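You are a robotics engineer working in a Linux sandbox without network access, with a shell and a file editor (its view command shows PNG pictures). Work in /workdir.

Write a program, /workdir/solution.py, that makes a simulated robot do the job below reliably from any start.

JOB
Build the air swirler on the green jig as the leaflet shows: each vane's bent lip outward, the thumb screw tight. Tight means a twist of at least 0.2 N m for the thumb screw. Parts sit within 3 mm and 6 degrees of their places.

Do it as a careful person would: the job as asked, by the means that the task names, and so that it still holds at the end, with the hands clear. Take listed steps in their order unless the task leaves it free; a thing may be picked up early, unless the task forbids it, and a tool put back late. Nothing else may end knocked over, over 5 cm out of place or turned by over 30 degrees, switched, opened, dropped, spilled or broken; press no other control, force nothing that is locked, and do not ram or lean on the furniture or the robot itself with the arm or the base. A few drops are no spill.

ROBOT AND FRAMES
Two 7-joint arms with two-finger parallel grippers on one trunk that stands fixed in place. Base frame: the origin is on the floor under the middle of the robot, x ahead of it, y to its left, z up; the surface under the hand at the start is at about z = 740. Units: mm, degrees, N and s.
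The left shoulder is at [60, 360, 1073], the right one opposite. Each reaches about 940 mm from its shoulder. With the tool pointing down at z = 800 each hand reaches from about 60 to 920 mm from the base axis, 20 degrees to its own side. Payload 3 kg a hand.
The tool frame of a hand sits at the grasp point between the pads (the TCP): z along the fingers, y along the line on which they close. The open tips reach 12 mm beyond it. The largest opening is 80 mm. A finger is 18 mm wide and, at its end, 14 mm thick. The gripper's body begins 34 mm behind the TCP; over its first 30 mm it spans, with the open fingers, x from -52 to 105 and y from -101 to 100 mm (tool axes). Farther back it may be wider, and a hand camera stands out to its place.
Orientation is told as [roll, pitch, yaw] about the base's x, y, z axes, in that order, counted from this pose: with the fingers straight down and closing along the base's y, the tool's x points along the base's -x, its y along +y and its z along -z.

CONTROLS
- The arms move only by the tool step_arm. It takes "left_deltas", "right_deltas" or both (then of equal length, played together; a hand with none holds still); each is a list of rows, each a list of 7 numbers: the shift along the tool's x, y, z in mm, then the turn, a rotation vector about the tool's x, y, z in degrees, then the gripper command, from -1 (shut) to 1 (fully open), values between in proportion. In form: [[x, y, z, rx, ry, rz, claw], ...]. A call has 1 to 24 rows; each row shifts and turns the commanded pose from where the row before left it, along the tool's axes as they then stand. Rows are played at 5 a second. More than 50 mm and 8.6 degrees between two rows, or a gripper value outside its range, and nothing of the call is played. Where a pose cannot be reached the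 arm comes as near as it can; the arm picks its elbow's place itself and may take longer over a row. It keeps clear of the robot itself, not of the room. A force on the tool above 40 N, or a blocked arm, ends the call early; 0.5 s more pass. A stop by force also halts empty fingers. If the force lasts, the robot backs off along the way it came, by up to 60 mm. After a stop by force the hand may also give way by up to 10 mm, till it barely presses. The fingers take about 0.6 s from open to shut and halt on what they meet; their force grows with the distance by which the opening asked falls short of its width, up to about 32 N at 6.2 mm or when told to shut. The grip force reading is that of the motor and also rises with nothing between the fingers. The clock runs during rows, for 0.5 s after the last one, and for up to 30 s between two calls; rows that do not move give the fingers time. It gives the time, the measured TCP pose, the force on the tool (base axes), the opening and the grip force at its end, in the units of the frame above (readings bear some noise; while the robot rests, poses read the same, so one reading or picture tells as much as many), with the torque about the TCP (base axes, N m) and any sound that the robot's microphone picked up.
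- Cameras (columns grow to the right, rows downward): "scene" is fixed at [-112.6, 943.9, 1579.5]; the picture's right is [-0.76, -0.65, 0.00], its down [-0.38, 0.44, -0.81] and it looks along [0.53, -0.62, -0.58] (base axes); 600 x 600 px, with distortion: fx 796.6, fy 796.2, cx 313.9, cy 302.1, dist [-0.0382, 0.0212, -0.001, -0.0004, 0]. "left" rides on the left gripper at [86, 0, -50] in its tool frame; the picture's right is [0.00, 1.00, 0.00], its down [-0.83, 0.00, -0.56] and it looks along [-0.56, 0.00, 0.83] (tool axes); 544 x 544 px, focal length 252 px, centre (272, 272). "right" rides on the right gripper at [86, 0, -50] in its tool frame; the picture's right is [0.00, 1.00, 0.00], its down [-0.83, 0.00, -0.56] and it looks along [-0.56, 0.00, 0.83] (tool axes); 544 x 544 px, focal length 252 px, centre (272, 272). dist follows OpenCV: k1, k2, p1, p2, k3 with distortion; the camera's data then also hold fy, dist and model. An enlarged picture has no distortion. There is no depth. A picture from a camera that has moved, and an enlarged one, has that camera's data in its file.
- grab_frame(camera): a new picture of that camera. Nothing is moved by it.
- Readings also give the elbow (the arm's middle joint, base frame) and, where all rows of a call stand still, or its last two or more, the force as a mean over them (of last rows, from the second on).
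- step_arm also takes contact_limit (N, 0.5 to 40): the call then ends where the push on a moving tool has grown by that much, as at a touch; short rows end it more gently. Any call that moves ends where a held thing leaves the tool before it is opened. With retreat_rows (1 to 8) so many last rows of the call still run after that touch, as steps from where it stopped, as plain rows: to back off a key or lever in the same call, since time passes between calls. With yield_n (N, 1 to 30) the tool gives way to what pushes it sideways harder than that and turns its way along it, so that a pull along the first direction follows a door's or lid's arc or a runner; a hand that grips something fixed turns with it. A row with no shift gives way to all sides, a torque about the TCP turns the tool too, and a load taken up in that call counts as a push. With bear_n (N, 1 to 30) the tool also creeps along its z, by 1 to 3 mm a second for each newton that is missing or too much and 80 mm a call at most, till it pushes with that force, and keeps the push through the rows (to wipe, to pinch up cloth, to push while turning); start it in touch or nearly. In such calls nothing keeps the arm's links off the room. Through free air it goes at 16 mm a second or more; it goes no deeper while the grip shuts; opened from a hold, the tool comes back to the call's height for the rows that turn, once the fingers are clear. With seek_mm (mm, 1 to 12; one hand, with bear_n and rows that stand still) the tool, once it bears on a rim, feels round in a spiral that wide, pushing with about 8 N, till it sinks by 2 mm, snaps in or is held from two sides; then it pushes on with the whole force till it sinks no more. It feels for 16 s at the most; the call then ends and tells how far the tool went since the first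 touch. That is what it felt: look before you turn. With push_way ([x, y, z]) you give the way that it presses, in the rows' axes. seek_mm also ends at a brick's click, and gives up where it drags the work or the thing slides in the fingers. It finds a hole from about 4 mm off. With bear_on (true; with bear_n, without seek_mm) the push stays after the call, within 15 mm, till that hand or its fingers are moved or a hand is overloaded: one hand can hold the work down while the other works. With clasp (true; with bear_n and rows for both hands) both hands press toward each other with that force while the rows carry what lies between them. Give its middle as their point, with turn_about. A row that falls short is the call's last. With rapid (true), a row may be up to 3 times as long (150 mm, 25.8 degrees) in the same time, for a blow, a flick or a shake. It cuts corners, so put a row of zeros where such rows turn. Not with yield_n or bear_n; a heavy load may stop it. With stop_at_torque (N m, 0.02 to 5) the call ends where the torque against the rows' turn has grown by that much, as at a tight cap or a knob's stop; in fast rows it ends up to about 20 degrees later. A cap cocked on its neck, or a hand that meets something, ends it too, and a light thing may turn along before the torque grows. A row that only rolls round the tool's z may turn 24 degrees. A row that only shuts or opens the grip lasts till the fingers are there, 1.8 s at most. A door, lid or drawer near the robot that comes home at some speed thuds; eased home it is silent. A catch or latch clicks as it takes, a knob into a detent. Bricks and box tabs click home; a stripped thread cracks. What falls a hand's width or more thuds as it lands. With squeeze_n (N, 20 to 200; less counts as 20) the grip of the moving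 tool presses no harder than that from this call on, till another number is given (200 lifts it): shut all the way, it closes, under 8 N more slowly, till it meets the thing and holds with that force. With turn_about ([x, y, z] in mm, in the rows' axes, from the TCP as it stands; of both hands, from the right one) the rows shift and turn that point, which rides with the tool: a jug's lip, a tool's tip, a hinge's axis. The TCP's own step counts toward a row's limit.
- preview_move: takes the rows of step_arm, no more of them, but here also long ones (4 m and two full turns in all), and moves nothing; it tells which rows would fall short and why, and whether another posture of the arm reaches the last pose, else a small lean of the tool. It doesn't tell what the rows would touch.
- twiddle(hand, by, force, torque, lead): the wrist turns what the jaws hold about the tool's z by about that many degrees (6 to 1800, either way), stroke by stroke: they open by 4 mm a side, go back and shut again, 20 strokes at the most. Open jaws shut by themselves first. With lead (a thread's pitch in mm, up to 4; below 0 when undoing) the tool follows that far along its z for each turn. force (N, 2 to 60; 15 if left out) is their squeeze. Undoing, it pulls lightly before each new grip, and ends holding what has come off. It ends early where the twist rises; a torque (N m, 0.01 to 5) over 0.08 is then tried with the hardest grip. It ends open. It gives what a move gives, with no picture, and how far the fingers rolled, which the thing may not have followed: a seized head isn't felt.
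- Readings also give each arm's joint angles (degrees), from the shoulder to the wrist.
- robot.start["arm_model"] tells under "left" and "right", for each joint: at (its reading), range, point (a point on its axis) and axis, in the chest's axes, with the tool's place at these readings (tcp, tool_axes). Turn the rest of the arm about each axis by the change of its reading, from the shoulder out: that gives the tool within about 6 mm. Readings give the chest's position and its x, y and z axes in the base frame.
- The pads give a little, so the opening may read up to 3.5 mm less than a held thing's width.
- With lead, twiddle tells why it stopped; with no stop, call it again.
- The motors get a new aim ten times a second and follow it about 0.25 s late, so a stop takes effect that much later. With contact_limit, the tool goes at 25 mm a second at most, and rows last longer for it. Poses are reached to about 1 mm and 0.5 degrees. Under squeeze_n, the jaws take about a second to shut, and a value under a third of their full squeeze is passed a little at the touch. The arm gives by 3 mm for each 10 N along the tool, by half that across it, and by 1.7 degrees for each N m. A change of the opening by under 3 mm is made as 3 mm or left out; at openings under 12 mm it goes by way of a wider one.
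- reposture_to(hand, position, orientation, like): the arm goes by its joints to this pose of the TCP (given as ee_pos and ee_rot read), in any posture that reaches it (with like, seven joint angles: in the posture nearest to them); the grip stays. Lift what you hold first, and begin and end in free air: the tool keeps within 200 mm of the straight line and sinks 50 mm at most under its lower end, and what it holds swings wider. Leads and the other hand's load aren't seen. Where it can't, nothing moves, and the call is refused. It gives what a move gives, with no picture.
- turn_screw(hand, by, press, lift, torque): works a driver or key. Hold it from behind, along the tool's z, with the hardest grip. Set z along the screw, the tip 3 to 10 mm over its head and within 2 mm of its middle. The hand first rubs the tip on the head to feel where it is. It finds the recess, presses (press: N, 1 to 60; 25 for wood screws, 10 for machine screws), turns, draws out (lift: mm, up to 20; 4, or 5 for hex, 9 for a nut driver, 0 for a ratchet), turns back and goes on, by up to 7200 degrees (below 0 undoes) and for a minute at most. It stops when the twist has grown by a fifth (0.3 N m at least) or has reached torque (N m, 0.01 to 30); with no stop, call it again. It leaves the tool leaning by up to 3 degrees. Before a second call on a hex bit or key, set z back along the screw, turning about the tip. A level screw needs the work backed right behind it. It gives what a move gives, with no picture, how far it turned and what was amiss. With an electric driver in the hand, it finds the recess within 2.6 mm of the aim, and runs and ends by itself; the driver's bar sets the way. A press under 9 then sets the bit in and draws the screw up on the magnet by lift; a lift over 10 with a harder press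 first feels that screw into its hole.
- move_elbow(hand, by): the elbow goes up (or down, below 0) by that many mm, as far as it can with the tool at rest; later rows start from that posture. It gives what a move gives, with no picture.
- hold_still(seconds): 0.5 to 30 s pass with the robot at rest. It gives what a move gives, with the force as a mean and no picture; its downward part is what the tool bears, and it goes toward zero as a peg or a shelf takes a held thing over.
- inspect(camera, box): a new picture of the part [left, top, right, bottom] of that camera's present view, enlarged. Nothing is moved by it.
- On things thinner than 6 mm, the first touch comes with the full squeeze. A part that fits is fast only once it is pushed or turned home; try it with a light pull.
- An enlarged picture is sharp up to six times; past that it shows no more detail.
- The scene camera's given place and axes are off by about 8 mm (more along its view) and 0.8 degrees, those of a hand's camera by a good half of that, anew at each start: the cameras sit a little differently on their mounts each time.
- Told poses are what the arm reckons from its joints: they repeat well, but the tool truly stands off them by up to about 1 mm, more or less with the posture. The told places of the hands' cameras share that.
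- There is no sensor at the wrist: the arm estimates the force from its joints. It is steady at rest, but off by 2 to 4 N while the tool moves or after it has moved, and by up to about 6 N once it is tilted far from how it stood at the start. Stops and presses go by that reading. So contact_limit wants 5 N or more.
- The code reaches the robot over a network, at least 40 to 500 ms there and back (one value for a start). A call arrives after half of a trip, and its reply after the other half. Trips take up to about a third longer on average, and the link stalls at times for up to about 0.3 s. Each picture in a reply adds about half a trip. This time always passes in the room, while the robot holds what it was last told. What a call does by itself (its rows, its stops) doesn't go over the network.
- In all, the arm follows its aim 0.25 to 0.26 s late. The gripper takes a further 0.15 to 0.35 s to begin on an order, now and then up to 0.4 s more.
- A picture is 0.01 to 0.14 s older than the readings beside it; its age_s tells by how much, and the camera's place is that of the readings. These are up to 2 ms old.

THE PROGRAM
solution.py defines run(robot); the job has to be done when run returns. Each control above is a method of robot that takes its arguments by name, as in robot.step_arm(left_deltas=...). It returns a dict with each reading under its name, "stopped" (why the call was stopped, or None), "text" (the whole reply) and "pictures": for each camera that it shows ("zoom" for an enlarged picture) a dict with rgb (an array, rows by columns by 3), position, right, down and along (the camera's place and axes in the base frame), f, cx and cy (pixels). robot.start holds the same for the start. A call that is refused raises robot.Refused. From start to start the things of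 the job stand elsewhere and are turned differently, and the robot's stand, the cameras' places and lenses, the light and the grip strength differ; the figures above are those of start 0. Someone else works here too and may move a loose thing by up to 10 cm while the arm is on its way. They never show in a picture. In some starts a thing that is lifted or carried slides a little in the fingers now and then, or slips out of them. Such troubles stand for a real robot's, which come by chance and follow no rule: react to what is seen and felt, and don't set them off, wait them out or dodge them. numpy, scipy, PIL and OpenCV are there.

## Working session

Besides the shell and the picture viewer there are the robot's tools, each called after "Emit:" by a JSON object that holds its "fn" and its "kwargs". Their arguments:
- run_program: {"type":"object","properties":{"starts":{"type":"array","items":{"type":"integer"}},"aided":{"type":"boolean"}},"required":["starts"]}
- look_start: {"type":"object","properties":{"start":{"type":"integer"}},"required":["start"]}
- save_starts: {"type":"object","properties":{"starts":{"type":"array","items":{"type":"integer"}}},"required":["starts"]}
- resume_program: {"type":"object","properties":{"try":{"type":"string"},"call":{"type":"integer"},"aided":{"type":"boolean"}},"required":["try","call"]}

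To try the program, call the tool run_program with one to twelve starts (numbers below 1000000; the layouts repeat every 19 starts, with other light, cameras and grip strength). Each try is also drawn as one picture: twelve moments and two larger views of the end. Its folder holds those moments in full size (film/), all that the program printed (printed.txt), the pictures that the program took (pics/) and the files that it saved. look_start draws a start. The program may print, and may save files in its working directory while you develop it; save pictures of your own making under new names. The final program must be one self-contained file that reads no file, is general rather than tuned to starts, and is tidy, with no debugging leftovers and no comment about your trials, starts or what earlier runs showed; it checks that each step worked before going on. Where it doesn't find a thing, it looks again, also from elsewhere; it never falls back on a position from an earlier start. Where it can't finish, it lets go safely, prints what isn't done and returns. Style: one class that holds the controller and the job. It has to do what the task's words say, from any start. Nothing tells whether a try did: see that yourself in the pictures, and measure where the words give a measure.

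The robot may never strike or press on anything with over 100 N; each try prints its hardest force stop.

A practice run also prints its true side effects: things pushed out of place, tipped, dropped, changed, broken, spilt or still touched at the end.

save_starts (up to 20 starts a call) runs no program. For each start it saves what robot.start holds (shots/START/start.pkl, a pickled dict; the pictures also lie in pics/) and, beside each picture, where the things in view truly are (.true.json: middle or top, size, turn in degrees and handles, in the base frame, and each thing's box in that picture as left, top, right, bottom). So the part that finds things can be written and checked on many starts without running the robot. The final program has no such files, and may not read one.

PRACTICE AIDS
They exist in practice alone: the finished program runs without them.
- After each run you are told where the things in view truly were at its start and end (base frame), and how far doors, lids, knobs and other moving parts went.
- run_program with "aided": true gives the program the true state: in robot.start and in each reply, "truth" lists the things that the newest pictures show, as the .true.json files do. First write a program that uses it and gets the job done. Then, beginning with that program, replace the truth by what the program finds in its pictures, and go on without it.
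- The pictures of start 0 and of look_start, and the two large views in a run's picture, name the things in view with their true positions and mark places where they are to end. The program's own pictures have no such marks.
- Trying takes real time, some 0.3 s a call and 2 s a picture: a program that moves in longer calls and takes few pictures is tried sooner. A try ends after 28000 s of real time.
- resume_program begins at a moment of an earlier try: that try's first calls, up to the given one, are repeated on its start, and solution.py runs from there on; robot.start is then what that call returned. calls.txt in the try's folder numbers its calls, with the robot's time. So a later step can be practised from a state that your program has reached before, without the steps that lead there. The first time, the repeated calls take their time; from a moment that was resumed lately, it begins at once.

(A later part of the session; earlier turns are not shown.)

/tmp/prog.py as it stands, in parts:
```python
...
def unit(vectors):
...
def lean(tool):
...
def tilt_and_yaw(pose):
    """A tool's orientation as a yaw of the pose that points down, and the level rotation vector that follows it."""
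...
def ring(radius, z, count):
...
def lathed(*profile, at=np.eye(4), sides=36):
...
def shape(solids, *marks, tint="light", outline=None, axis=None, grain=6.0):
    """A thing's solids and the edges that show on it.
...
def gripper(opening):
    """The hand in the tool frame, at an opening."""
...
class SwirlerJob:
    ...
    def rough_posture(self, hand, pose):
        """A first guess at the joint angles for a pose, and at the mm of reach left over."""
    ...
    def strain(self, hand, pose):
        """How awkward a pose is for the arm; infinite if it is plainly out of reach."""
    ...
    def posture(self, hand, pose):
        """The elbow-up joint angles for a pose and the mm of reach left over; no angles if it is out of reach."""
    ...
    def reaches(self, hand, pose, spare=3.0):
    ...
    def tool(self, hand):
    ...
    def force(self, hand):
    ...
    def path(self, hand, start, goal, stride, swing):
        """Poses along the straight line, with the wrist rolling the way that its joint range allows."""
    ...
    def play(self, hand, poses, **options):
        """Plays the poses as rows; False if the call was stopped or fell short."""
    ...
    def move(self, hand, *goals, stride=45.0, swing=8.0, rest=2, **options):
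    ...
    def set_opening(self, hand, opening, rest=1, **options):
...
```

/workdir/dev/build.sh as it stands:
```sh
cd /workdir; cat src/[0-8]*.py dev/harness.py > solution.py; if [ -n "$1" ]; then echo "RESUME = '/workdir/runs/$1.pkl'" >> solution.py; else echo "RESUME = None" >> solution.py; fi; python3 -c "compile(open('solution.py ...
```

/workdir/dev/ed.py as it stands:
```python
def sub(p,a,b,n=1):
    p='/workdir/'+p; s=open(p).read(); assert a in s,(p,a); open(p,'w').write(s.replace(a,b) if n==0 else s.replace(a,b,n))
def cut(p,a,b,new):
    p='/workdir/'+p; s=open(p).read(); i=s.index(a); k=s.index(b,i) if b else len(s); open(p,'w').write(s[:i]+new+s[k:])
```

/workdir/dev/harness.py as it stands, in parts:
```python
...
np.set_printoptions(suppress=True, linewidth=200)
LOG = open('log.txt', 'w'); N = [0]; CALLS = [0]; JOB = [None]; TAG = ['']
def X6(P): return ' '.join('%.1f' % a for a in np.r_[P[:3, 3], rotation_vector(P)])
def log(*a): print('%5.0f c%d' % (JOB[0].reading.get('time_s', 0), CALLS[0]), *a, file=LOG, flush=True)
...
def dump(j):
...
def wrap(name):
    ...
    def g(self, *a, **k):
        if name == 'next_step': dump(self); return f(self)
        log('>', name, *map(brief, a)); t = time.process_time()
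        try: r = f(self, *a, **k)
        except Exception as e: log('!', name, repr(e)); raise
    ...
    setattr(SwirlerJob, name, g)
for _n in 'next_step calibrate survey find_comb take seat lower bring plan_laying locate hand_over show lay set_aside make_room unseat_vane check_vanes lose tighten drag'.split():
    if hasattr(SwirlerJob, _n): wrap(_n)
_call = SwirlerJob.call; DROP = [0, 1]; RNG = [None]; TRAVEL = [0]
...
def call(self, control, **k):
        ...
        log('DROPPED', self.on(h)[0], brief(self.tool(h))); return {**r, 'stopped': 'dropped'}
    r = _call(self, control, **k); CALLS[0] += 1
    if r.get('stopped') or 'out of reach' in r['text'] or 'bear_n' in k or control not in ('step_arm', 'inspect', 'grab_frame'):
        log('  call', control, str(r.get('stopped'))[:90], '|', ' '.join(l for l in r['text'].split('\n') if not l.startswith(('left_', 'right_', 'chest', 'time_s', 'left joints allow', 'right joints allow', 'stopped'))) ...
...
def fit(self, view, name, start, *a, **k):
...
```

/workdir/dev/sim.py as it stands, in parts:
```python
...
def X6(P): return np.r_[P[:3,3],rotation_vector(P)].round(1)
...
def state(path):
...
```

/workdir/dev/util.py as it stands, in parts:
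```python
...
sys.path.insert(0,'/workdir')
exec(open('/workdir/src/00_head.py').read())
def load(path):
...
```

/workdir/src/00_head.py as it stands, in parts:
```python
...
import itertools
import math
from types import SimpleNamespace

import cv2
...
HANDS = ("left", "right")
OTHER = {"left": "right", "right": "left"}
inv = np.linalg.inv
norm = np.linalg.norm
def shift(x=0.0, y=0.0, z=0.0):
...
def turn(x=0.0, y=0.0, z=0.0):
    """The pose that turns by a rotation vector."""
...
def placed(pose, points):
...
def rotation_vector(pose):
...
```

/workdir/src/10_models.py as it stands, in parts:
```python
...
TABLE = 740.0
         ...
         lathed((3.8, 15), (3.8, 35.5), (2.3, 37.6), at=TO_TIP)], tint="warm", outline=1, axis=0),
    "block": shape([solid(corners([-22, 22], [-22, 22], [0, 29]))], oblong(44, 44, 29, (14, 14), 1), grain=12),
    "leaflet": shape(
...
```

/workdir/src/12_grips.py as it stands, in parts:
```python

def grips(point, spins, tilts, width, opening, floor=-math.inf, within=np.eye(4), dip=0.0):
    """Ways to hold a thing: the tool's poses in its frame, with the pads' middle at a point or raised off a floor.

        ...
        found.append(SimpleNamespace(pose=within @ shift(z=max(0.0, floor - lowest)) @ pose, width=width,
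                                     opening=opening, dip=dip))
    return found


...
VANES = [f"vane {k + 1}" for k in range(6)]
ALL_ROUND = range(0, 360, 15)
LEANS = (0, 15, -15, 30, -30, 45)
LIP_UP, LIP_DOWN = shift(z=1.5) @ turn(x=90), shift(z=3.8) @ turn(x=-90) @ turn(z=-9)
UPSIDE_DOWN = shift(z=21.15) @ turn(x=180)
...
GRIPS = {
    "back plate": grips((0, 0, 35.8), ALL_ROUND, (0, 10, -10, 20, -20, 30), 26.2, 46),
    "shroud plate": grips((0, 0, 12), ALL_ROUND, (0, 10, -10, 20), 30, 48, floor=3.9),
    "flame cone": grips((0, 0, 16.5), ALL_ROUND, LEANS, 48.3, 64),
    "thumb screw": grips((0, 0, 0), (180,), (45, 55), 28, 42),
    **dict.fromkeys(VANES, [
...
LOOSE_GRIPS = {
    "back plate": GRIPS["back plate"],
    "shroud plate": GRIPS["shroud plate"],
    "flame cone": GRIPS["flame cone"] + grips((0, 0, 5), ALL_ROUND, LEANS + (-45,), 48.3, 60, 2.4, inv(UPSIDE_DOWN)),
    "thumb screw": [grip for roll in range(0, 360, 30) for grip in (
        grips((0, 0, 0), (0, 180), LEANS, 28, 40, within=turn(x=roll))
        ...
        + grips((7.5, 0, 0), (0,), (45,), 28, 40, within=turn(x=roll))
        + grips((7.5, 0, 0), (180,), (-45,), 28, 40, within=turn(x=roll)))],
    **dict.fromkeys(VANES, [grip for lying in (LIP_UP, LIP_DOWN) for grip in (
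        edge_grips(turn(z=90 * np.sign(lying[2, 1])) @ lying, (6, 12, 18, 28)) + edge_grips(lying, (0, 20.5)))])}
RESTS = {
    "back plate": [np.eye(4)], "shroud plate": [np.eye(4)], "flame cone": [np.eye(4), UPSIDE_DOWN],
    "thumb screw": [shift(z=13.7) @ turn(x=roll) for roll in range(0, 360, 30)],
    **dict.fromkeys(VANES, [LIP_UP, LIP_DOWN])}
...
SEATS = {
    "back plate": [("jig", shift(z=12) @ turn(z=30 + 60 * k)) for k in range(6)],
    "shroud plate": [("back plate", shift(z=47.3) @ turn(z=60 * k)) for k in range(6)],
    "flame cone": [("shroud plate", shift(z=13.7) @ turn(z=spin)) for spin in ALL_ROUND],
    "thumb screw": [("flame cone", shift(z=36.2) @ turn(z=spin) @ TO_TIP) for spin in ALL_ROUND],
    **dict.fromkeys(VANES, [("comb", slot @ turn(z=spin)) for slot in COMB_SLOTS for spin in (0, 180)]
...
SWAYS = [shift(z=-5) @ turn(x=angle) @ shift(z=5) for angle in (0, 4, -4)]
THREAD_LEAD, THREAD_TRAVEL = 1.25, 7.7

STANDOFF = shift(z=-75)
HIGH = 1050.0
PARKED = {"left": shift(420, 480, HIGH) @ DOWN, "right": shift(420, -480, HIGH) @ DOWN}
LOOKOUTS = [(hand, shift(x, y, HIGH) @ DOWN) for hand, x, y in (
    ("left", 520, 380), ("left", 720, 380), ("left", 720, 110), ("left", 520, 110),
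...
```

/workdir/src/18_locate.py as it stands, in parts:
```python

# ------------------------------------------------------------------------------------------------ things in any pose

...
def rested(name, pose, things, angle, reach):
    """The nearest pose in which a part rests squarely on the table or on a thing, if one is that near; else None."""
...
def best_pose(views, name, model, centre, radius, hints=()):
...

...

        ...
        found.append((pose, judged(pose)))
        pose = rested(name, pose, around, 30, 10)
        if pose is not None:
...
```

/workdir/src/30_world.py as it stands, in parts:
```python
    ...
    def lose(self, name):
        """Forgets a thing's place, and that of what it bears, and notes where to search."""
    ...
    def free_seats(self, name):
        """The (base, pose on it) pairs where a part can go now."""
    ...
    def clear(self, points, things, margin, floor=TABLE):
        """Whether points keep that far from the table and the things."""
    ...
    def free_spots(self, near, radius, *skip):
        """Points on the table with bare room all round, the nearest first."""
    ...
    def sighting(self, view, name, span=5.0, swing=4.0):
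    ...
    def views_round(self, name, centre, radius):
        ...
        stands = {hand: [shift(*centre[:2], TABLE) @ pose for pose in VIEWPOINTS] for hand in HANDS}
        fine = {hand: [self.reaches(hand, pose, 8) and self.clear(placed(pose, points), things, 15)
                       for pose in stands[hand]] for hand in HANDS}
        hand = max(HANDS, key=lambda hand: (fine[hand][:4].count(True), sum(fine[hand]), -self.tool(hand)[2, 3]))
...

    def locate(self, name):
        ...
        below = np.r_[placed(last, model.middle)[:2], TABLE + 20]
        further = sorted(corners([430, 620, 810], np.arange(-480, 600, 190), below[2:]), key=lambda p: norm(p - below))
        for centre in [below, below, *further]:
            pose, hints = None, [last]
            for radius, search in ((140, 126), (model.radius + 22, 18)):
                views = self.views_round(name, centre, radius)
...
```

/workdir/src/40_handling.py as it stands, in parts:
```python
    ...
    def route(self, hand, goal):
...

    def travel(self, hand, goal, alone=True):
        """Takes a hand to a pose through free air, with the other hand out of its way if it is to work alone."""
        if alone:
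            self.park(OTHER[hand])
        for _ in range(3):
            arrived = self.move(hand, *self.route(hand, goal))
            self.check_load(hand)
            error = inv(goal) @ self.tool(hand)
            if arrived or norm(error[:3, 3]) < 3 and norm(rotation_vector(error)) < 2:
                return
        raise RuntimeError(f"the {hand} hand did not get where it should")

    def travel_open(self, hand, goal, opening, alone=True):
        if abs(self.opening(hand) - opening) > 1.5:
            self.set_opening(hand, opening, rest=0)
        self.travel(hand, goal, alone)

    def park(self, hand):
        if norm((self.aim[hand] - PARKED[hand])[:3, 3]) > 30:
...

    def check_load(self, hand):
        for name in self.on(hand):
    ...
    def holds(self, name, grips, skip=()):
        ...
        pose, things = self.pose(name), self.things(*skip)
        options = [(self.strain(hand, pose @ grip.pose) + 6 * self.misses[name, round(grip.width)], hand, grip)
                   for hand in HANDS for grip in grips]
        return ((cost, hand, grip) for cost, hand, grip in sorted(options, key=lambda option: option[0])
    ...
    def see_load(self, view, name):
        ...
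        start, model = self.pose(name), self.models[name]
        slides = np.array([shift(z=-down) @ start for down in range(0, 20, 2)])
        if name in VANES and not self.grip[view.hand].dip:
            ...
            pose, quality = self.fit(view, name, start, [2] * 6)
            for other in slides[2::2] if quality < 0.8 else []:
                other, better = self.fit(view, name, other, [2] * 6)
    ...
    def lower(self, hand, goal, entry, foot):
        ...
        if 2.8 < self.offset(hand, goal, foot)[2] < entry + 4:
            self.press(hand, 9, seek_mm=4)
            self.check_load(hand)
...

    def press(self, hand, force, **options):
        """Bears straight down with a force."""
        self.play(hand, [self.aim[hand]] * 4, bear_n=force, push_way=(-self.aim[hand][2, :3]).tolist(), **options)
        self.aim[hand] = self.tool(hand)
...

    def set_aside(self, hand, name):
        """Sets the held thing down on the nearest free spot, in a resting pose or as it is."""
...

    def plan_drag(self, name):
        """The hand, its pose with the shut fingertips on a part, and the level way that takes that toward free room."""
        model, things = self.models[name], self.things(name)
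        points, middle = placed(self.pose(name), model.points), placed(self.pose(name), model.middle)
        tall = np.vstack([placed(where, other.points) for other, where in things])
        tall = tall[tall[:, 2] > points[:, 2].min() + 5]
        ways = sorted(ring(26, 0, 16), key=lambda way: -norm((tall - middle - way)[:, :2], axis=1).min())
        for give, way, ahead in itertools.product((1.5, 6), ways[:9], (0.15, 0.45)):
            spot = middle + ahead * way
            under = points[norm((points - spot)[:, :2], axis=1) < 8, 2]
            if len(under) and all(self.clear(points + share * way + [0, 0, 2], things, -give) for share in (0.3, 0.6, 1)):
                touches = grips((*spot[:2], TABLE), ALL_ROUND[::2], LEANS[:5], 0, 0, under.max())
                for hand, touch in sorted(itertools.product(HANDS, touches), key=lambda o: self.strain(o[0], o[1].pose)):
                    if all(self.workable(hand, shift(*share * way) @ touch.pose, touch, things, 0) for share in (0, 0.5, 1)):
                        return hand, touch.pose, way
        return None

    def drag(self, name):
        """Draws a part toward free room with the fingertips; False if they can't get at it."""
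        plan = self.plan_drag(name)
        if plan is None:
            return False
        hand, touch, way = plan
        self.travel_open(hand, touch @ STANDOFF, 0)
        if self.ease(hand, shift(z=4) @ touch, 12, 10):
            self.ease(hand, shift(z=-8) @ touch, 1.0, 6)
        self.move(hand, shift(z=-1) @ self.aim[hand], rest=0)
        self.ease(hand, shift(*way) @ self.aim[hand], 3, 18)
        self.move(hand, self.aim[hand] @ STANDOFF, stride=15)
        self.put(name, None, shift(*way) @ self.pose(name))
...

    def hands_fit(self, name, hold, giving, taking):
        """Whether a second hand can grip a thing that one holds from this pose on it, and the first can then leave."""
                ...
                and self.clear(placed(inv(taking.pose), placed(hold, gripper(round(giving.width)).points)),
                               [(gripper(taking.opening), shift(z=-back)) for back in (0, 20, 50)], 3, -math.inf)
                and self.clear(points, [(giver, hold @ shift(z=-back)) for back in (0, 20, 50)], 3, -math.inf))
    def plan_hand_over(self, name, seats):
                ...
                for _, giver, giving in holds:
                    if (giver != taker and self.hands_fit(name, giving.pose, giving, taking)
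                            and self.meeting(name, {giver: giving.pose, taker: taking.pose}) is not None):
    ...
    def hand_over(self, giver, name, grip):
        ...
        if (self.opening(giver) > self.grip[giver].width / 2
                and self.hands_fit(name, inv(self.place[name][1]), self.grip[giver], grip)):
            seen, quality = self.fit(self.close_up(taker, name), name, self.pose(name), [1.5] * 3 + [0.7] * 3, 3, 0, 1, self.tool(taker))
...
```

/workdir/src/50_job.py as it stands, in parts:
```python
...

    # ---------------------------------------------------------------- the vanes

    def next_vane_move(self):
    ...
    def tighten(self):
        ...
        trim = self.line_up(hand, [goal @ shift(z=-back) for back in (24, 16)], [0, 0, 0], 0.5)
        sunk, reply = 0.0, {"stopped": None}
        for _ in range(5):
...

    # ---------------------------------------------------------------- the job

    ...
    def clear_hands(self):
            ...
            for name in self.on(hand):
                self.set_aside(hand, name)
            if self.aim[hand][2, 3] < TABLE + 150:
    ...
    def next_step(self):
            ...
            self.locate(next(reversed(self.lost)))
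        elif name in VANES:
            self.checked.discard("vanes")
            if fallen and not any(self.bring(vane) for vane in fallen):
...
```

```bash
cd /workdir/dev; cat > e_tmp.py <<'E'
from ed import *
# leans
sub('src/12_grips.py','LEANS = (0, 15, -15, 30, -30, 45)','LEANS = (0, 15, -15, 30, -30, 37, 45)')
# posture
cut('src/40_handling.py','    def travel(self','    def travel_open','''    def travel(self, hand, goal, alone=True):
        """Takes a hand to a pose through free air, with the other hand out of its way if it is to work alone."""
        if alone:
            self.park(OTHER[hand])
        for attempt in range(3):
            if alone and self.winding(hand) > (30 if attempt else 70):
                self.park(hand, 30)
            arrived = self.move(hand, *self.route(hand, goal))
            self.check_load(hand)
            error = inv(goal) @ self.tool(hand)
            if arrived or norm(error[:3, 3]) < 3 and norm(rotation_vector(error)) < 2:
                return
            if "force" in str(self.reading["stopped"]):
                break
        raise RuntimeError(f"the {hand} hand did not get where it should")

''')
cut('src/40_handling.py','    def park(self','    def check_load','''    def winding(self, hand):
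        """How far the shoulder has turned away from where it stands with the elbow up."""
        return abs(self.reading[hand + "_joint angles"][0] - self.rough_posture(hand, self.aim[hand])[0][0])

    def park(self, hand, winding=55):
        """Takes a hand to the side, and brings its elbow back up there if the arm has wound itself up."""
        if norm((self.aim[hand] - PARKED[hand])[:3, 3]) > 30:
            self.travel(hand, PARKED[hand], alone=False)
        if self.winding(hand) > winding:
            self.call("reposture_to", hand=hand, position=PARKED[hand][:3, 3].tolist(), orientation=[0, 0, 0],
                      like=self.posture(hand, PARKED[hand])[0].tolist())
            self.aim[hand] = self.tool(hand)
            self.check_load(hand)

''')
# drag
cut('src/40_handling.py','''        self.move(hand, shift(z=-1) @ self.aim[hand], rest=0)''','''        self.move(hand, self.aim[hand] @ STANDOFF, stride=15)''','''        start = self.aim[hand]
        self.press(hand, 7, [start] * 2 + self.path(hand, start, shift(*way) @ start, 1.8, 8))
''')
sub('src/40_handling.py','''    def press(self, hand, force, **options):
        """Bears straight down with a force."""
        self.play(hand, [self.aim[hand]] * 4, bear_n''','''    def press(self, hand, force, poses, **options):
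        """Bears straight down with a force while the poses are played."""
        self.play(hand, poses, bear_n''')
sub('src/40_handling.py','self.press(hand, 9, seek_mm=4)','self.press(hand, 9, [self.aim[hand]] * 4, seek_mm=4)')
sub('src/40_handling.py','''                    if all(self.workable(hand, shift(*share * way) @ touch.pose, touch, things, 0) for share in (0, 0.5, 1)):''','''                    if all(self.workable(hand, shift(*share * (way - fall)) @ touch.pose, touch, things, 0) for share in (0, 0.5, 1)):''')
sub('src/40_handling.py','''                touches = grips((*spot[:2], TABLE), ALL_ROUND[::2], LEANS[:5], 0, 0, under.max())
''','''                touches = grips((*spot[:2], TABLE), ALL_ROUND[::2], LEANS[:5], 0, 0, under.max())
                fall = np.array([0, 0, max(0.0, under.max() - points[:, 2].min() - 8) / 2 * (name in VANES)])
''')
# hand-over margins
sub('src/40_handling.py','def hands_fit(self, name, hold, giving, taking):','def hands_fit(self, hold, giving, taking, margin):')
sub('src/40_handling.py','for back in (0, 20, 50)], 3, -math.inf)','for back in (0, 20, 50)], margin, -math.inf)',0)
sub('src/40_handling.py','self.hands_fit(name, giving.pose, giving, taking)','self.hands_fit(giving.pose, giving, taking, 4)')
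sub('src/40_handling.py','self.hands_fit(name, inv(self.place[name][1]), self.grip[giver], grip)','self.hands_fit(inv(self.place[name][1]), self.grip[giver], grip, 0.5)')
sub('src/40_handling.py','for down in range(0, 20, 2)])','for down in range(0, 34 if name == "back plate" else 20, 2)])')
sub('src/40_handling.py','for other in slides[2::2] if quality < 0.8 else []:','for other in slides[2::2] if quality < 0.8 and not self.grip[view.hand].dip else []:')
# search
sub('src/30_world.py','''        fine = {hand: [self.reaches(hand, pose, 8) and self.clear(placed(pose, points), things, 15)
                       for pose in stands[hand]] for hand in HANDS}''','''        fine = {hand: [WORK_ZONE[0] < pose[1, 3] < WORK_ZONE[1] and self.reaches(hand, pose, 8)
                       and self.clear(placed(pose, points), things, 15) for pose in stands[hand]] for hand in HANDS}''')
sub('src/12_grips.py','HIGH = 1050.0\n','HIGH = 1050.0\nWORK_ZONE = -485.0, 565.0\n')
sub('src/30_world.py','''            pose, hints = None, [last]
''','''            seats = {tuple(pose[:3, 3].round()): pose for pose in (self.pose(base) @ seat for base, seat in self.free_seats(name))}
            hints = [last] + [pose for point, pose in seats.items() if norm(point[:2] - centre[:2]) < 90]
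''')
sub('src/30_world.py','np.arange(-480, 600, 190)','np.arange(-420, 600, 180)')
sub('src/18_locate.py','pose = rested(name, pose, around, 30, 10)','pose = rested(name, pose, around, *((30, 10) if name in VANES else (90, 40)))')
# tighten
cut('src/50_job.py','''        sunk, reply = 0.0, {"stopped": None}''','''    # ---------------------------------------------------------------- the job''','''        seat = SEATS[name][0][1]
        sunk, twist = (seat - self.place[name][1])[2, 3], 0.0
        goal = shift(z=sunk) @ goal
        for _ in range(7):
            if trim is None or twist >= TIGHT or not self.ease(hand, trim @ goal @ shift(z=sunk), 5, 10):
                break
            reply = self.call("twiddle", hand=hand, by=1400, force=15, torque=TWIST, lead=THREAD_LEAD)
            self.aim[hand] = self.tool(hand)
            sunk = min(THREAD_TRAVEL, sunk + reply["fingers rolled"] / 360 * THREAD_LEAD)
            told = re.search(r"([\\d.]+) N m", reply["stopped"] or "")
            twist = float(told[1]) if told else TWIST * ("torque asked" in (reply["stopped"] or ""))
            self.set_opening(hand, grip.opening, rest=0)
        self.move(hand, shift(z=25) @ self.aim[hand], stride=9, rest=0)
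        self.move(hand, goal @ STANDOFF)
        view = self.close_up(hand, name, "flame cone")
        cone = self.sighting(view, "flame cone", 2)
        cone = self.pose("flame cone") if cone is None else cone
        quality, sunk = max((self.fit(view, name, cone @ shift(z=-down) @ seat, [0.4, 0.4, 0.8, 0.5, 0.5, 0.5])[1], down)
                            for down in np.linspace(0, THREAD_TRAVEL, 4))
        self.place[name] = "flame cone", shift(z=-sunk) @ seat
        if quality < 0.3 and twist < TIGHT:
            self.lose(name)
        if twist < TIGHT or sunk < THREAD_TRAVEL - 1:
            raise RuntimeError("the thumb screw is not down and tight")
        self.checked.add("tight")

''')
sub('src/12_grips.py','THREAD_LEAD, THREAD_TRAVEL = 1.25, 7.7\n','THREAD_LEAD, THREAD_TRAVEL = 1.25, 7.7\nTWIST, TIGHT = 0.35, 0.25\n')
sub('src/00_head.py','import math\n','import math\nimport re\n')
# early fetch
sub('src/50_job.py','''    # ---------------------------------------------------------------- the vanes
''','''    def fetch_early(self):
        """Lays out nearer those parts from which the swirler, once built, would bar the hands."""
        for name in ("shroud plate", "flame cone", "thumb screw"):
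            self.place["swirler"] = "jig", np.eye(4)
            barred = len(list(itertools.islice(self.holds(name, LOOSE_GRIPS[name]), 2))) < 2
            del self.place["swirler"]
            hold = next(self.holds(name, LOOSE_GRIPS[name]), None) if barred else None
            if hold:
                self.take(hold[1], name, hold[2])
                self.set_aside(hold[1], name, np.array([520, self.pose(name)[1, 3]]))
                return
        self.checked.add("reach")

    # ---------------------------------------------------------------- the vanes
''')
sub('src/50_job.py','''        elif name in VANES:
            self.checked.discard''','''        elif "reach" not in self.checked:
            self.fetch_early()
        elif name in VANES:
            self.checked.discard''')
cut('src/40_handling.py','    def set_aside(','    # ------','''    def set_aside(self, hand, name, near):
        """Sets the held thing down on the free spot nearest to a point, in a resting pose or as it is."""
        held, model = self.pose(name), self.models[name]
        rests = RESTS[name] + [shift(*-held[:2, 3], -placed(held, model.points)[:, 2].min()) @ held]
        for spot in self.free_spots(near, model.radius + 25, name):
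            poses = [(None, shift(*spot) @ turn(z=yaw) @ rest) for rest in rests for yaw in range(0, 360, 45)]
            for _, _, _, pose in self.deliveries(name, [(0, hand, self.grip[hand])], poses):
                self.lay(hand, name, pose)
                return self.lose(name)
        raise RuntimeError(f"there is no room to set the {name} down")

''')
sub('src/50_job.py','self.set_aside(hand, name)','self.set_aside(hand, name, self.pose(name)[:3, 3])')
sub('src/10_models.py','''    "block": shape(''','''    "swirler": shape([lathed((68, 12), (68, 64)), lathed((26, 64), (26, 96))], grain=12),
    "block": shape(''')
sub('dev/harness.py',"make_room unseat_vane","make_room fetch_early unseat_vane")
sub('dev/harness.py',"        if name == 'next_step': dump(self); return f(self)","        if name == 'next_step':\n            if self.reading['time_s'] > LIMIT[0]: raise KeyError('time')\n            dump(self); return f(self)")
sub('dev/harness.py',"JOB = [None]; ","JOB = [None]; LIMIT = [1500]; ")
sub('dev/harness.py',"    r = _call(self, control, **k); CALLS[0] += 1\n","    if self.reading['time_s'] > LIMIT[0] + 150: raise KeyError('time')\n    r = _call(self, control, **k); CALLS[0] += 1\n    if control == 'reposture_to': log('  joints', r[k['hand'] + '_joint angles'])\n")
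E
python3 e_tmp.py; cat > l6.py <<'E'
from sim import *
for run in sorted(glob.glob('/workdir/runs/024_start*')):
    S=sorted(glob.glob(run+'/s*.pkl'),key=lambda p:int(p.split('/s')[-1][:-4])); j=state(S[1][14:-4]); out=run[-2:]
    for name in ("shroud plate", "flame cone", "thumb screw"):
        t=time.time(); j.place['swirler']='jig',np.eye(4); a=len(list(itertools.islice(j.holds(name,LOOSE_GRIPS[name]),30))); del j.place['swirler']
        b=len(list(itertools.islice(j.holds(name,LOOSE_GRIPS[name]),30))); out+='  %s %d/%d (%.0fs)'%(name[:6],a,b,time.time()-t)
    print(out, X6(j.pose('flame cone'))[:2], X6(j.pose('thumb screw'))[:2])
print(j.posture('left',PARKED['left']),j.posture('right',PARKED['right']))
E
python3 l6.py
```

```text
57  shroud 30/30 (1s)  flame  30/30 (1s)  thumb  1/5 (0s) [ 775.7 -111.8] [800.3 118.2]
58  shroud 30/30 (1s)  flame  14/14 (1s)  thumb  30/30 (1s) [ 760.9 -224.3] [677.1 -69.2]
59  shroud 30/30 (1s)  flame  30/30 (1s)  thumb  7/7 (0s) [537.9  23. ] [ 797.  -261.7]
60  shroud 30/30 (1s)  flame  30/30 (1s)  thumb  0/6 (0s) [611.1  62.6] [677.1 -71.6]
61  shroud 30/30 (1s)  flame  30/30 (1s)  thumb  0/0 (0s) [834.8 242.4] [ 898.4 -121. ]
62  shroud 30/30 (1s)  flame  30/30 (1s)  thumb  2/2 (0s) [428.4  18.3] [ 778.7 -306.1]
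63  shroud 30/30 (1s)  flame  0/0 (0s)  thumb  0/0 (0s) [874.7 -26.7] [ 877.9 -127.8]
64  shroud 30/30 (1s)  flame  3/17 (1s)  thumb  25/25 (1s) [835.8  61.9] [ 542.1 -283.2]
65  shroud 30/30 (1s)  flame  25/30 (1s)  thumb  8/30 (1s) [540.1  54.7] [666.5 -40.1]
66  shroud 30/30 (1s)  flame  30/30 (1s)  thumb  18/18 (1s) [ 588.2 -310. ] [ 648.8 -363.5]
(array([-18.43127529, -28.44272092,   0.        , 150.37496491,  -0.0004929 ,  58.07264077, -18.43390825]), 374.24164130969785) (array([-18.43653853, -28.42646962,   0.        , 150.3722828 ,   0.00472344,  58.05157045, -18.43805157]), 374.22714100145976)
```

```bash
cd /workdir/dev; cat > l7.py <<'E'
from sim import *
for run,n in (('024_start61','thumb screw'),('024_start63','thumb screw'),('024_start63','flame cone')):
    S=sorted(glob.glob('/workdir/runs/%s/s*.pkl'%run),key=lambda p:int(p.split('/s')[-1][:-4])); j=state(S[1][14:-4]); print(run,n,X6(j.pose(n)),'leaflet',X6(j.pose('leaflet')),'block',X6(j.pose('block'))[:2])
    for g in LOOSE_GRIPS[n]:
      for h in HANDS:
        P=j.pose(n)@g.pose
        low=placed(P,gripper(g.opening).points)[:,2].min()
        if lean(P)<63 and low>737 and j.posture(h,P)[1]>-8:
            bad=[k for k in j.place if k!=n and not all(j.clear(placed(P@shift(z=-b),gripper(g.opening).points),[(j.models[k],j.pose(k))],1.2,0) for b in (0,8,16,28,45,75))]
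            if len(bad)<2: print('  ',h,g.width,round(lean(P)),round(tilt_and_yaw(P)[1]),'strain %.0f'%j.strain(h,P),[(int(j.posture(h,e)[0] is not None),round(j.posture(h,e)[1])) for e in (P,shift(z=30)@P,P@STANDOFF)],round(low),bad)
E
python3 l7.py; grep -n -A8 "thumb screw\": \[\|LOOSE\|thumb screw\": grips" src_v1/12_grips.py | head -30
```

```text
024_start61 thumb screw [ 898.4 -121.   753.7    0.     0.   -29.1] leaflet [1005.1   90.8  740.     0.     0.    -0.1] block [ 870.7 -199.9]
   right 28 30 151 strain 22 [(0, -7), (0, -2), (1, 17)] 743 []
   right 28 37 151 strain 21 [(0, -1), (0, -1), (1, 27)] 742 []
   right 28 45 151 strain 20 [(0, -1), (1, 2), (1, 33)] 743 []
   right 44 45 -119 strain 31 [(0, -1), (0, -1), (0, 23)] 743 ['block']
   right 44 45 -119 strain 31 [(0, -1), (0, -1), (0, 23)] 743 ['block']
024_start63 thumb screw [ 877.9 -127.8  753.7   -0.    -0.  -177.4] leaflet [948.3 -46.7 740.    0.    0.   -0.2] block [ 822.5 -202.3]
   right 28 15 -177 strain 19 [(0, -1), (0, -1), (1, 23)] 743 []
   right 28 30 -177 strain 12 [(1, 24), (1, 31), (1, 72)] 743 ['block']
   right 28 37 -177 strain 14 [(1, 29), (1, 37), (0, 79)] 742 ['block']
   right 28 45 -177 strain 16 [(0, 25), (0, 33), (0, 70)] 743 ['block']
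   right 28 15 3 strain 15 [(0, -1), (0, -1), (1, 23)] 743 []
   right 28 45 -177 strain 16 [(0, 29), (0, 38), (0, 74)] 743 ['block']
024_start63 flame cone [874.7 -26.7 740.    0.    0.    0. ] leaflet [948.3 -46.7 740.    0.    0.   -0.2] block [ 822.5 -202.3]
   right 48.3 30 0 strain 17 [(0, -1), (0, -1), (1, 37)] 739 ['jig']
   right 48.3 30 15 strain 14 [(0, -1), (1, 4), (1, 47)] 739 []
   right 48.3 30 30 strain 13 [(0, -1), (1, 4), (1, 47)] 739 []
   right 48.3 30 45 strain 15 [(0, -1), (0, -1), (1, 37)] 739 []
   right 48.3 30 60 strain 20 [(0, -5), (0, -1), (1, 20)] 739 ['thumb screw']
   left 48.3 45 120 strain 31 [(0, -1), (0, -1), (0, 25)] 745 ['jig']
   left 48.3 37 135 strain 26 [(0, -1), (0, -1), (0, 33)] 745 []
   left 48.3 45 135 strain 23 [(0, -1), (0, -1), (0, 37)] 745 ['jig']
   left 48.3 30 150 strain 25 [(0, -3), (0, -1), (1, 27)] 745 []
   left 48.3 37 150 strain 22 [(0, -1), (0, -1), (1, 43)] 745 []
   left 48.3 45 150 strain 19 [(0, -1), (1, 0), (0, 46)] 745 ['jig']
   left 48.3 30 165 strain 24 [(0, -4), (0, -1), (1, 25)] 745 []
   right 48.3 30 165 strain 22 [(0, -5), (0, -1), (1, 21)] 745 []
   left 48.3 37 165 strain 21 [(0, -1), (0, -1), (1, 40)] 745 []
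   right 48.3 37 165 strain 20 [(0, -1), (0, -1), (1, 32)] 745 []
   left 48.3 45 165 strain 18 [(0, -1), (0, -1), (0, 41)] 745 ['jig']
   right 48.3 45 165 strain 19 [(0, -1), (1, 4), (1, 39)] 745 ['jig']
   right 48.3 30 -180 strain 19 [(0, -1), (0, -1), (1, 37)] 745 []
   left 48.3 37 -180 strain 23 [(0, -1), (0, -1), (1, 27)] 745 []
   right 48.3 37 -180 strain 16 [(1, 1), (1, 8), (1, 49)] 745 []
   left 48.3 45 -180 strain 20 [(0, -1), (0, -1), (1, 34)] 745 ['jig']
   right 48.3 45 -180 strain 15 [(1, 5), (1, 12), (1, 51)] 745 ['jig']
   right 48.3 30 -165 strain 18 [(0, -1), (1, 4), (1, 47)] 745 []
   right 48.3 37 -165 strain 15 [(1, 6), (1, 14), (0, 61)] 745 []
   left 48.3 45 -165 strain 26 [(0, -7), (0, -1), (1, 17)] 745 []
   right 48.3 45 -165 strain 17 [(0, 9), (0, 17), (0, 54)] 745 []
   right 48.3 30 -150 strain 19 [(0, -1), (1, 4), (1, 47)] 745 []
   right 48.3 37 -150 strain 16 [(1, 6), (1, 14), (0, 61)] 745 ['thumb screw']
   right 48.3 45 -150 strain 18 [(0, 9), (0, 17), (0, 54)] 745 ['thumb screw']
   right 48.3 30 -135 strain 24 [(0, -1), (0, -1), (0, 37)] 745 []
   right 48.3 37 -135 strain 21 [(0, 1), (0, 8), (0, 48)] 745 []
   right 48.3 45 -135 strain 20 [(0, 5), (0, 11), (0, 51)] 745 []
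   right 48.3 30 -120 strain 30 [(0, -5), (0, -1), (0, 20)] 745 []
   right 48.3 37 -120 strain 28 [(0, -1), (0, -1), (0, 31)] 745 []
   right 48.3 45 -120 strain 27 [(0, -1), (0, 3), (0, 38)] 745 []
   left 48.3 30 -30 strain 19 [(0, -3), (0, -1), (1, 26)] 739 ['jig']
   left 48.3 30 -15 strain 20 [(0, -4), (0, -1), (1, 25)] 739 ['jig']
   right 48.3 30 -15 strain 22 [(0, -5), (0, -1), (1, 21)] 739 ['jig']
24:    "thumb screw": grips((0, 0, 0), (180,), (45, 55), 28, 42),
25-    "standing screw": grips((0, 0, 3.2), ALL_ROUND, (0,), 28, 42),
26-    "lying screw": grips((0, 0, 0), (0, 180), LEANS, 28, 42) + grips((15.5, 0, 0), (90, 270), LEANS, 44, 58)}
27-
28-# Where a part goes: what it sits on, its possible poses there, and from how high it is guided by that.
29-SEATS = {
30-    "back plate": ("jig", [shift(z=12) @ turn(z=30 + 60 * k) for k in range(6)], 9.5),
31-    "shroud plate": ("back plate", [shift(z=47.3) @ turn(z=60 * k) for k in range(6)], 18.2),
32-    "flame cone": ("shroud plate", [shift(z=13.7) @ turn(z=spin) for spin in ALL_ROUND], 4.5),
```

```bash
cd /workdir/dev; cat > e_tmp.py <<'E'
from ed import *
sub('src/12_grips.py','LEANS = (0, 15, -15, 30, -30, 37, 45)','LEANS = (0, 15, -15, 22, -22, 30, -30, 37, 45)')
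sub('src/12_grips.py','within=np.eye(4), dip=0.0):','within=np.eye(4), dip=0.0, cost=0.0):')
sub('src/12_grips.py','opening=opening, dip=dip))','opening=opening, dip=dip, cost=cost))')
sub('src/12_grips.py','''    "flame cone": GRIPS["flame cone"] + grips((0, 0, 5), ALL_ROUND, LEANS + (-45,), 48.3, 60, 2.4, inv(UPSIDE_DOWN)),
''','''    "flame cone": (GRIPS["flame cone"] + grips((0, 0, 18), np.arange(0, 360, 5), (34, 38, 42), 48.3, 60)
                   + grips((0, 0, 5), ALL_ROUND, LEANS + (-45,), 48.3, 60, 2.4, inv(UPSIDE_DOWN))),
''')
sub('src/12_grips.py','''        + grips((7.5, 0, 0), (180,), (-45,), 28, 40, within=turn(x=roll)))],
''','''        + grips((7.5, 0, 0), (180,), (-45,), 28, 40, within=turn(x=roll)))]
    + grips((0, 0, 1), (12, -12, 24, -24, 168, -168, 156, -156), LEANS, 30.4, 44, cost=25)
    + grips((15.5, 0, 0), (90, 270), LEANS[3:], 44, 58),
''')
sub('src/40_handling.py','''        options = [(self.strain(hand, pose @ grip.pose) + 6 * self.misses[name, round(grip.width)], hand, grip)
                   for hand in HANDS for grip in grips]''','''        options = [(self.strain(hand, pose @ grip.pose) + grip.cost + 6 * self.misses[name, round(grip.width)], hand, grip)
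                   for hand in HANDS for grip in grips]''')
cut('src/40_handling.py','    def plan_drag(','    def drag(','''    def plan_drag(self, name):
        """The hand, its pose with the shut fingertips on a part, and the level way that takes that toward free room."""
        model, things = self.models[name], self.things(name)
        points, middle = placed(self.pose(name), model.points), placed(self.pose(name), model.middle)
        tall = np.vstack([placed(where, other.points) for other, where in things])
        tall = tall[tall[:, 2] > points[:, 2].min() + 5]

        def hindrance(way):
            far = min(norm((middle + way - self.arm[hand].points[0])[:2]) for hand in HANDS)
            return 2 * max(0.0, far - 790) - norm((tall - middle - way)[:, :2], axis=1).min()

        ways = sorted(ring(28, 0, 16), key=hindrance)[:9]
        ways = ways[self.misses[name, "drag"] % 5:]
        for give, way, ahead in itertools.product((1.5, 6), ways, (0.15, 0.45)):
            spot = middle + ahead * model.radius * unit(way)
            under = points[norm((points - spot)[:, :2], axis=1) < 8, 2]
            if len(under) and all(self.clear(points + share * way + [0, 0, 2], things, -give) for share in (0.3, 0.6, 1)):
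                touches = grips((*spot[:2], TABLE), ALL_ROUND[::2], (0, 15, -15, 30, 38), 0, 0, under.max())
                fall = np.array([0, 0, max(0.0, under.max() - points[:, 2].min() - 8) / 2 * (name in VANES)])
                options = [(self.strain(hand, touch.pose), hand, touch) for hand in HANDS for touch in touches]
                for cost, hand, touch in sorted(options, key=lambda option: option[0]):
                    if cost < math.inf and all(self.workable(hand, shift(*share * (way - fall)) @ touch.pose, touch, things, 0)
                                               for share in (0, 0.5, 1)):
                        return hand, touch.pose, way
        return None

''')
sub('src/40_handling.py','''        hand, touch, way = plan
''','''        hand, touch, way = plan
        self.misses[name, "drag"] += 1
''')
E
python3 e_tmp.py; python3 l6.py
```

```text
57  shroud 30/30 (1s)  flame  30/30 (1s)  thumb  4/11 (1s) [ 775.7 -111.8] [800.3 118.2]
58  shroud 30/30 (1s)  flame  19/19 (2s)  thumb  30/30 (1s) [ 760.9 -224.3] [677.1 -69.2]
59  shroud 30/30 (1s)  flame  30/30 (1s)  thumb  11/11 (1s) [537.9  23. ] [ 797.  -261.7]
60  shroud 30/30 (1s)  flame  30/30 (1s)  thumb  0/29 (1s) [611.1  62.6] [677.1 -71.6]
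61  shroud 30/30 (1s)  flame  30/30 (1s)  thumb  2/2 (0s) [834.8 242.4] [ 898.4 -121. ]
62  shroud 30/30 (1s)  flame  30/30 (1s)  thumb  9/9 (1s) [428.4  18.3] [ 778.7 -306.1]
63  shroud 30/30 (1s)  flame  0/7 (2s)  thumb  11/11 (1s) [874.7 -26.7] [ 877.9 -127.8]
64  shroud 30/30 (1s)  flame  3/30 (1s)  thumb  30/30 (1s) [835.8  61.9] [ 542.1 -283.2]
65  shroud 30/30 (1s)  flame  30/30 (1s)  thumb  20/30 (1s) [540.1  54.7] [666.5 -40.1]
66  shroud 30/30 (1s)  flame  30/30 (1s)  thumb  30/30 (1s) [ 588.2 -310. ] [ 648.8 -363.5]
(array([-18.43127529, -28.44272092,   0.        , 150.37496491,  -0.0004929 ,  58.07264077, -18.43390825]), 374.24164130969785) (array([-18.43653853, -28.42646962,   0.        , 150.3722828 ,   0.00472344,  58.05157045, -18.43805157]), 374.22714100145976)
```

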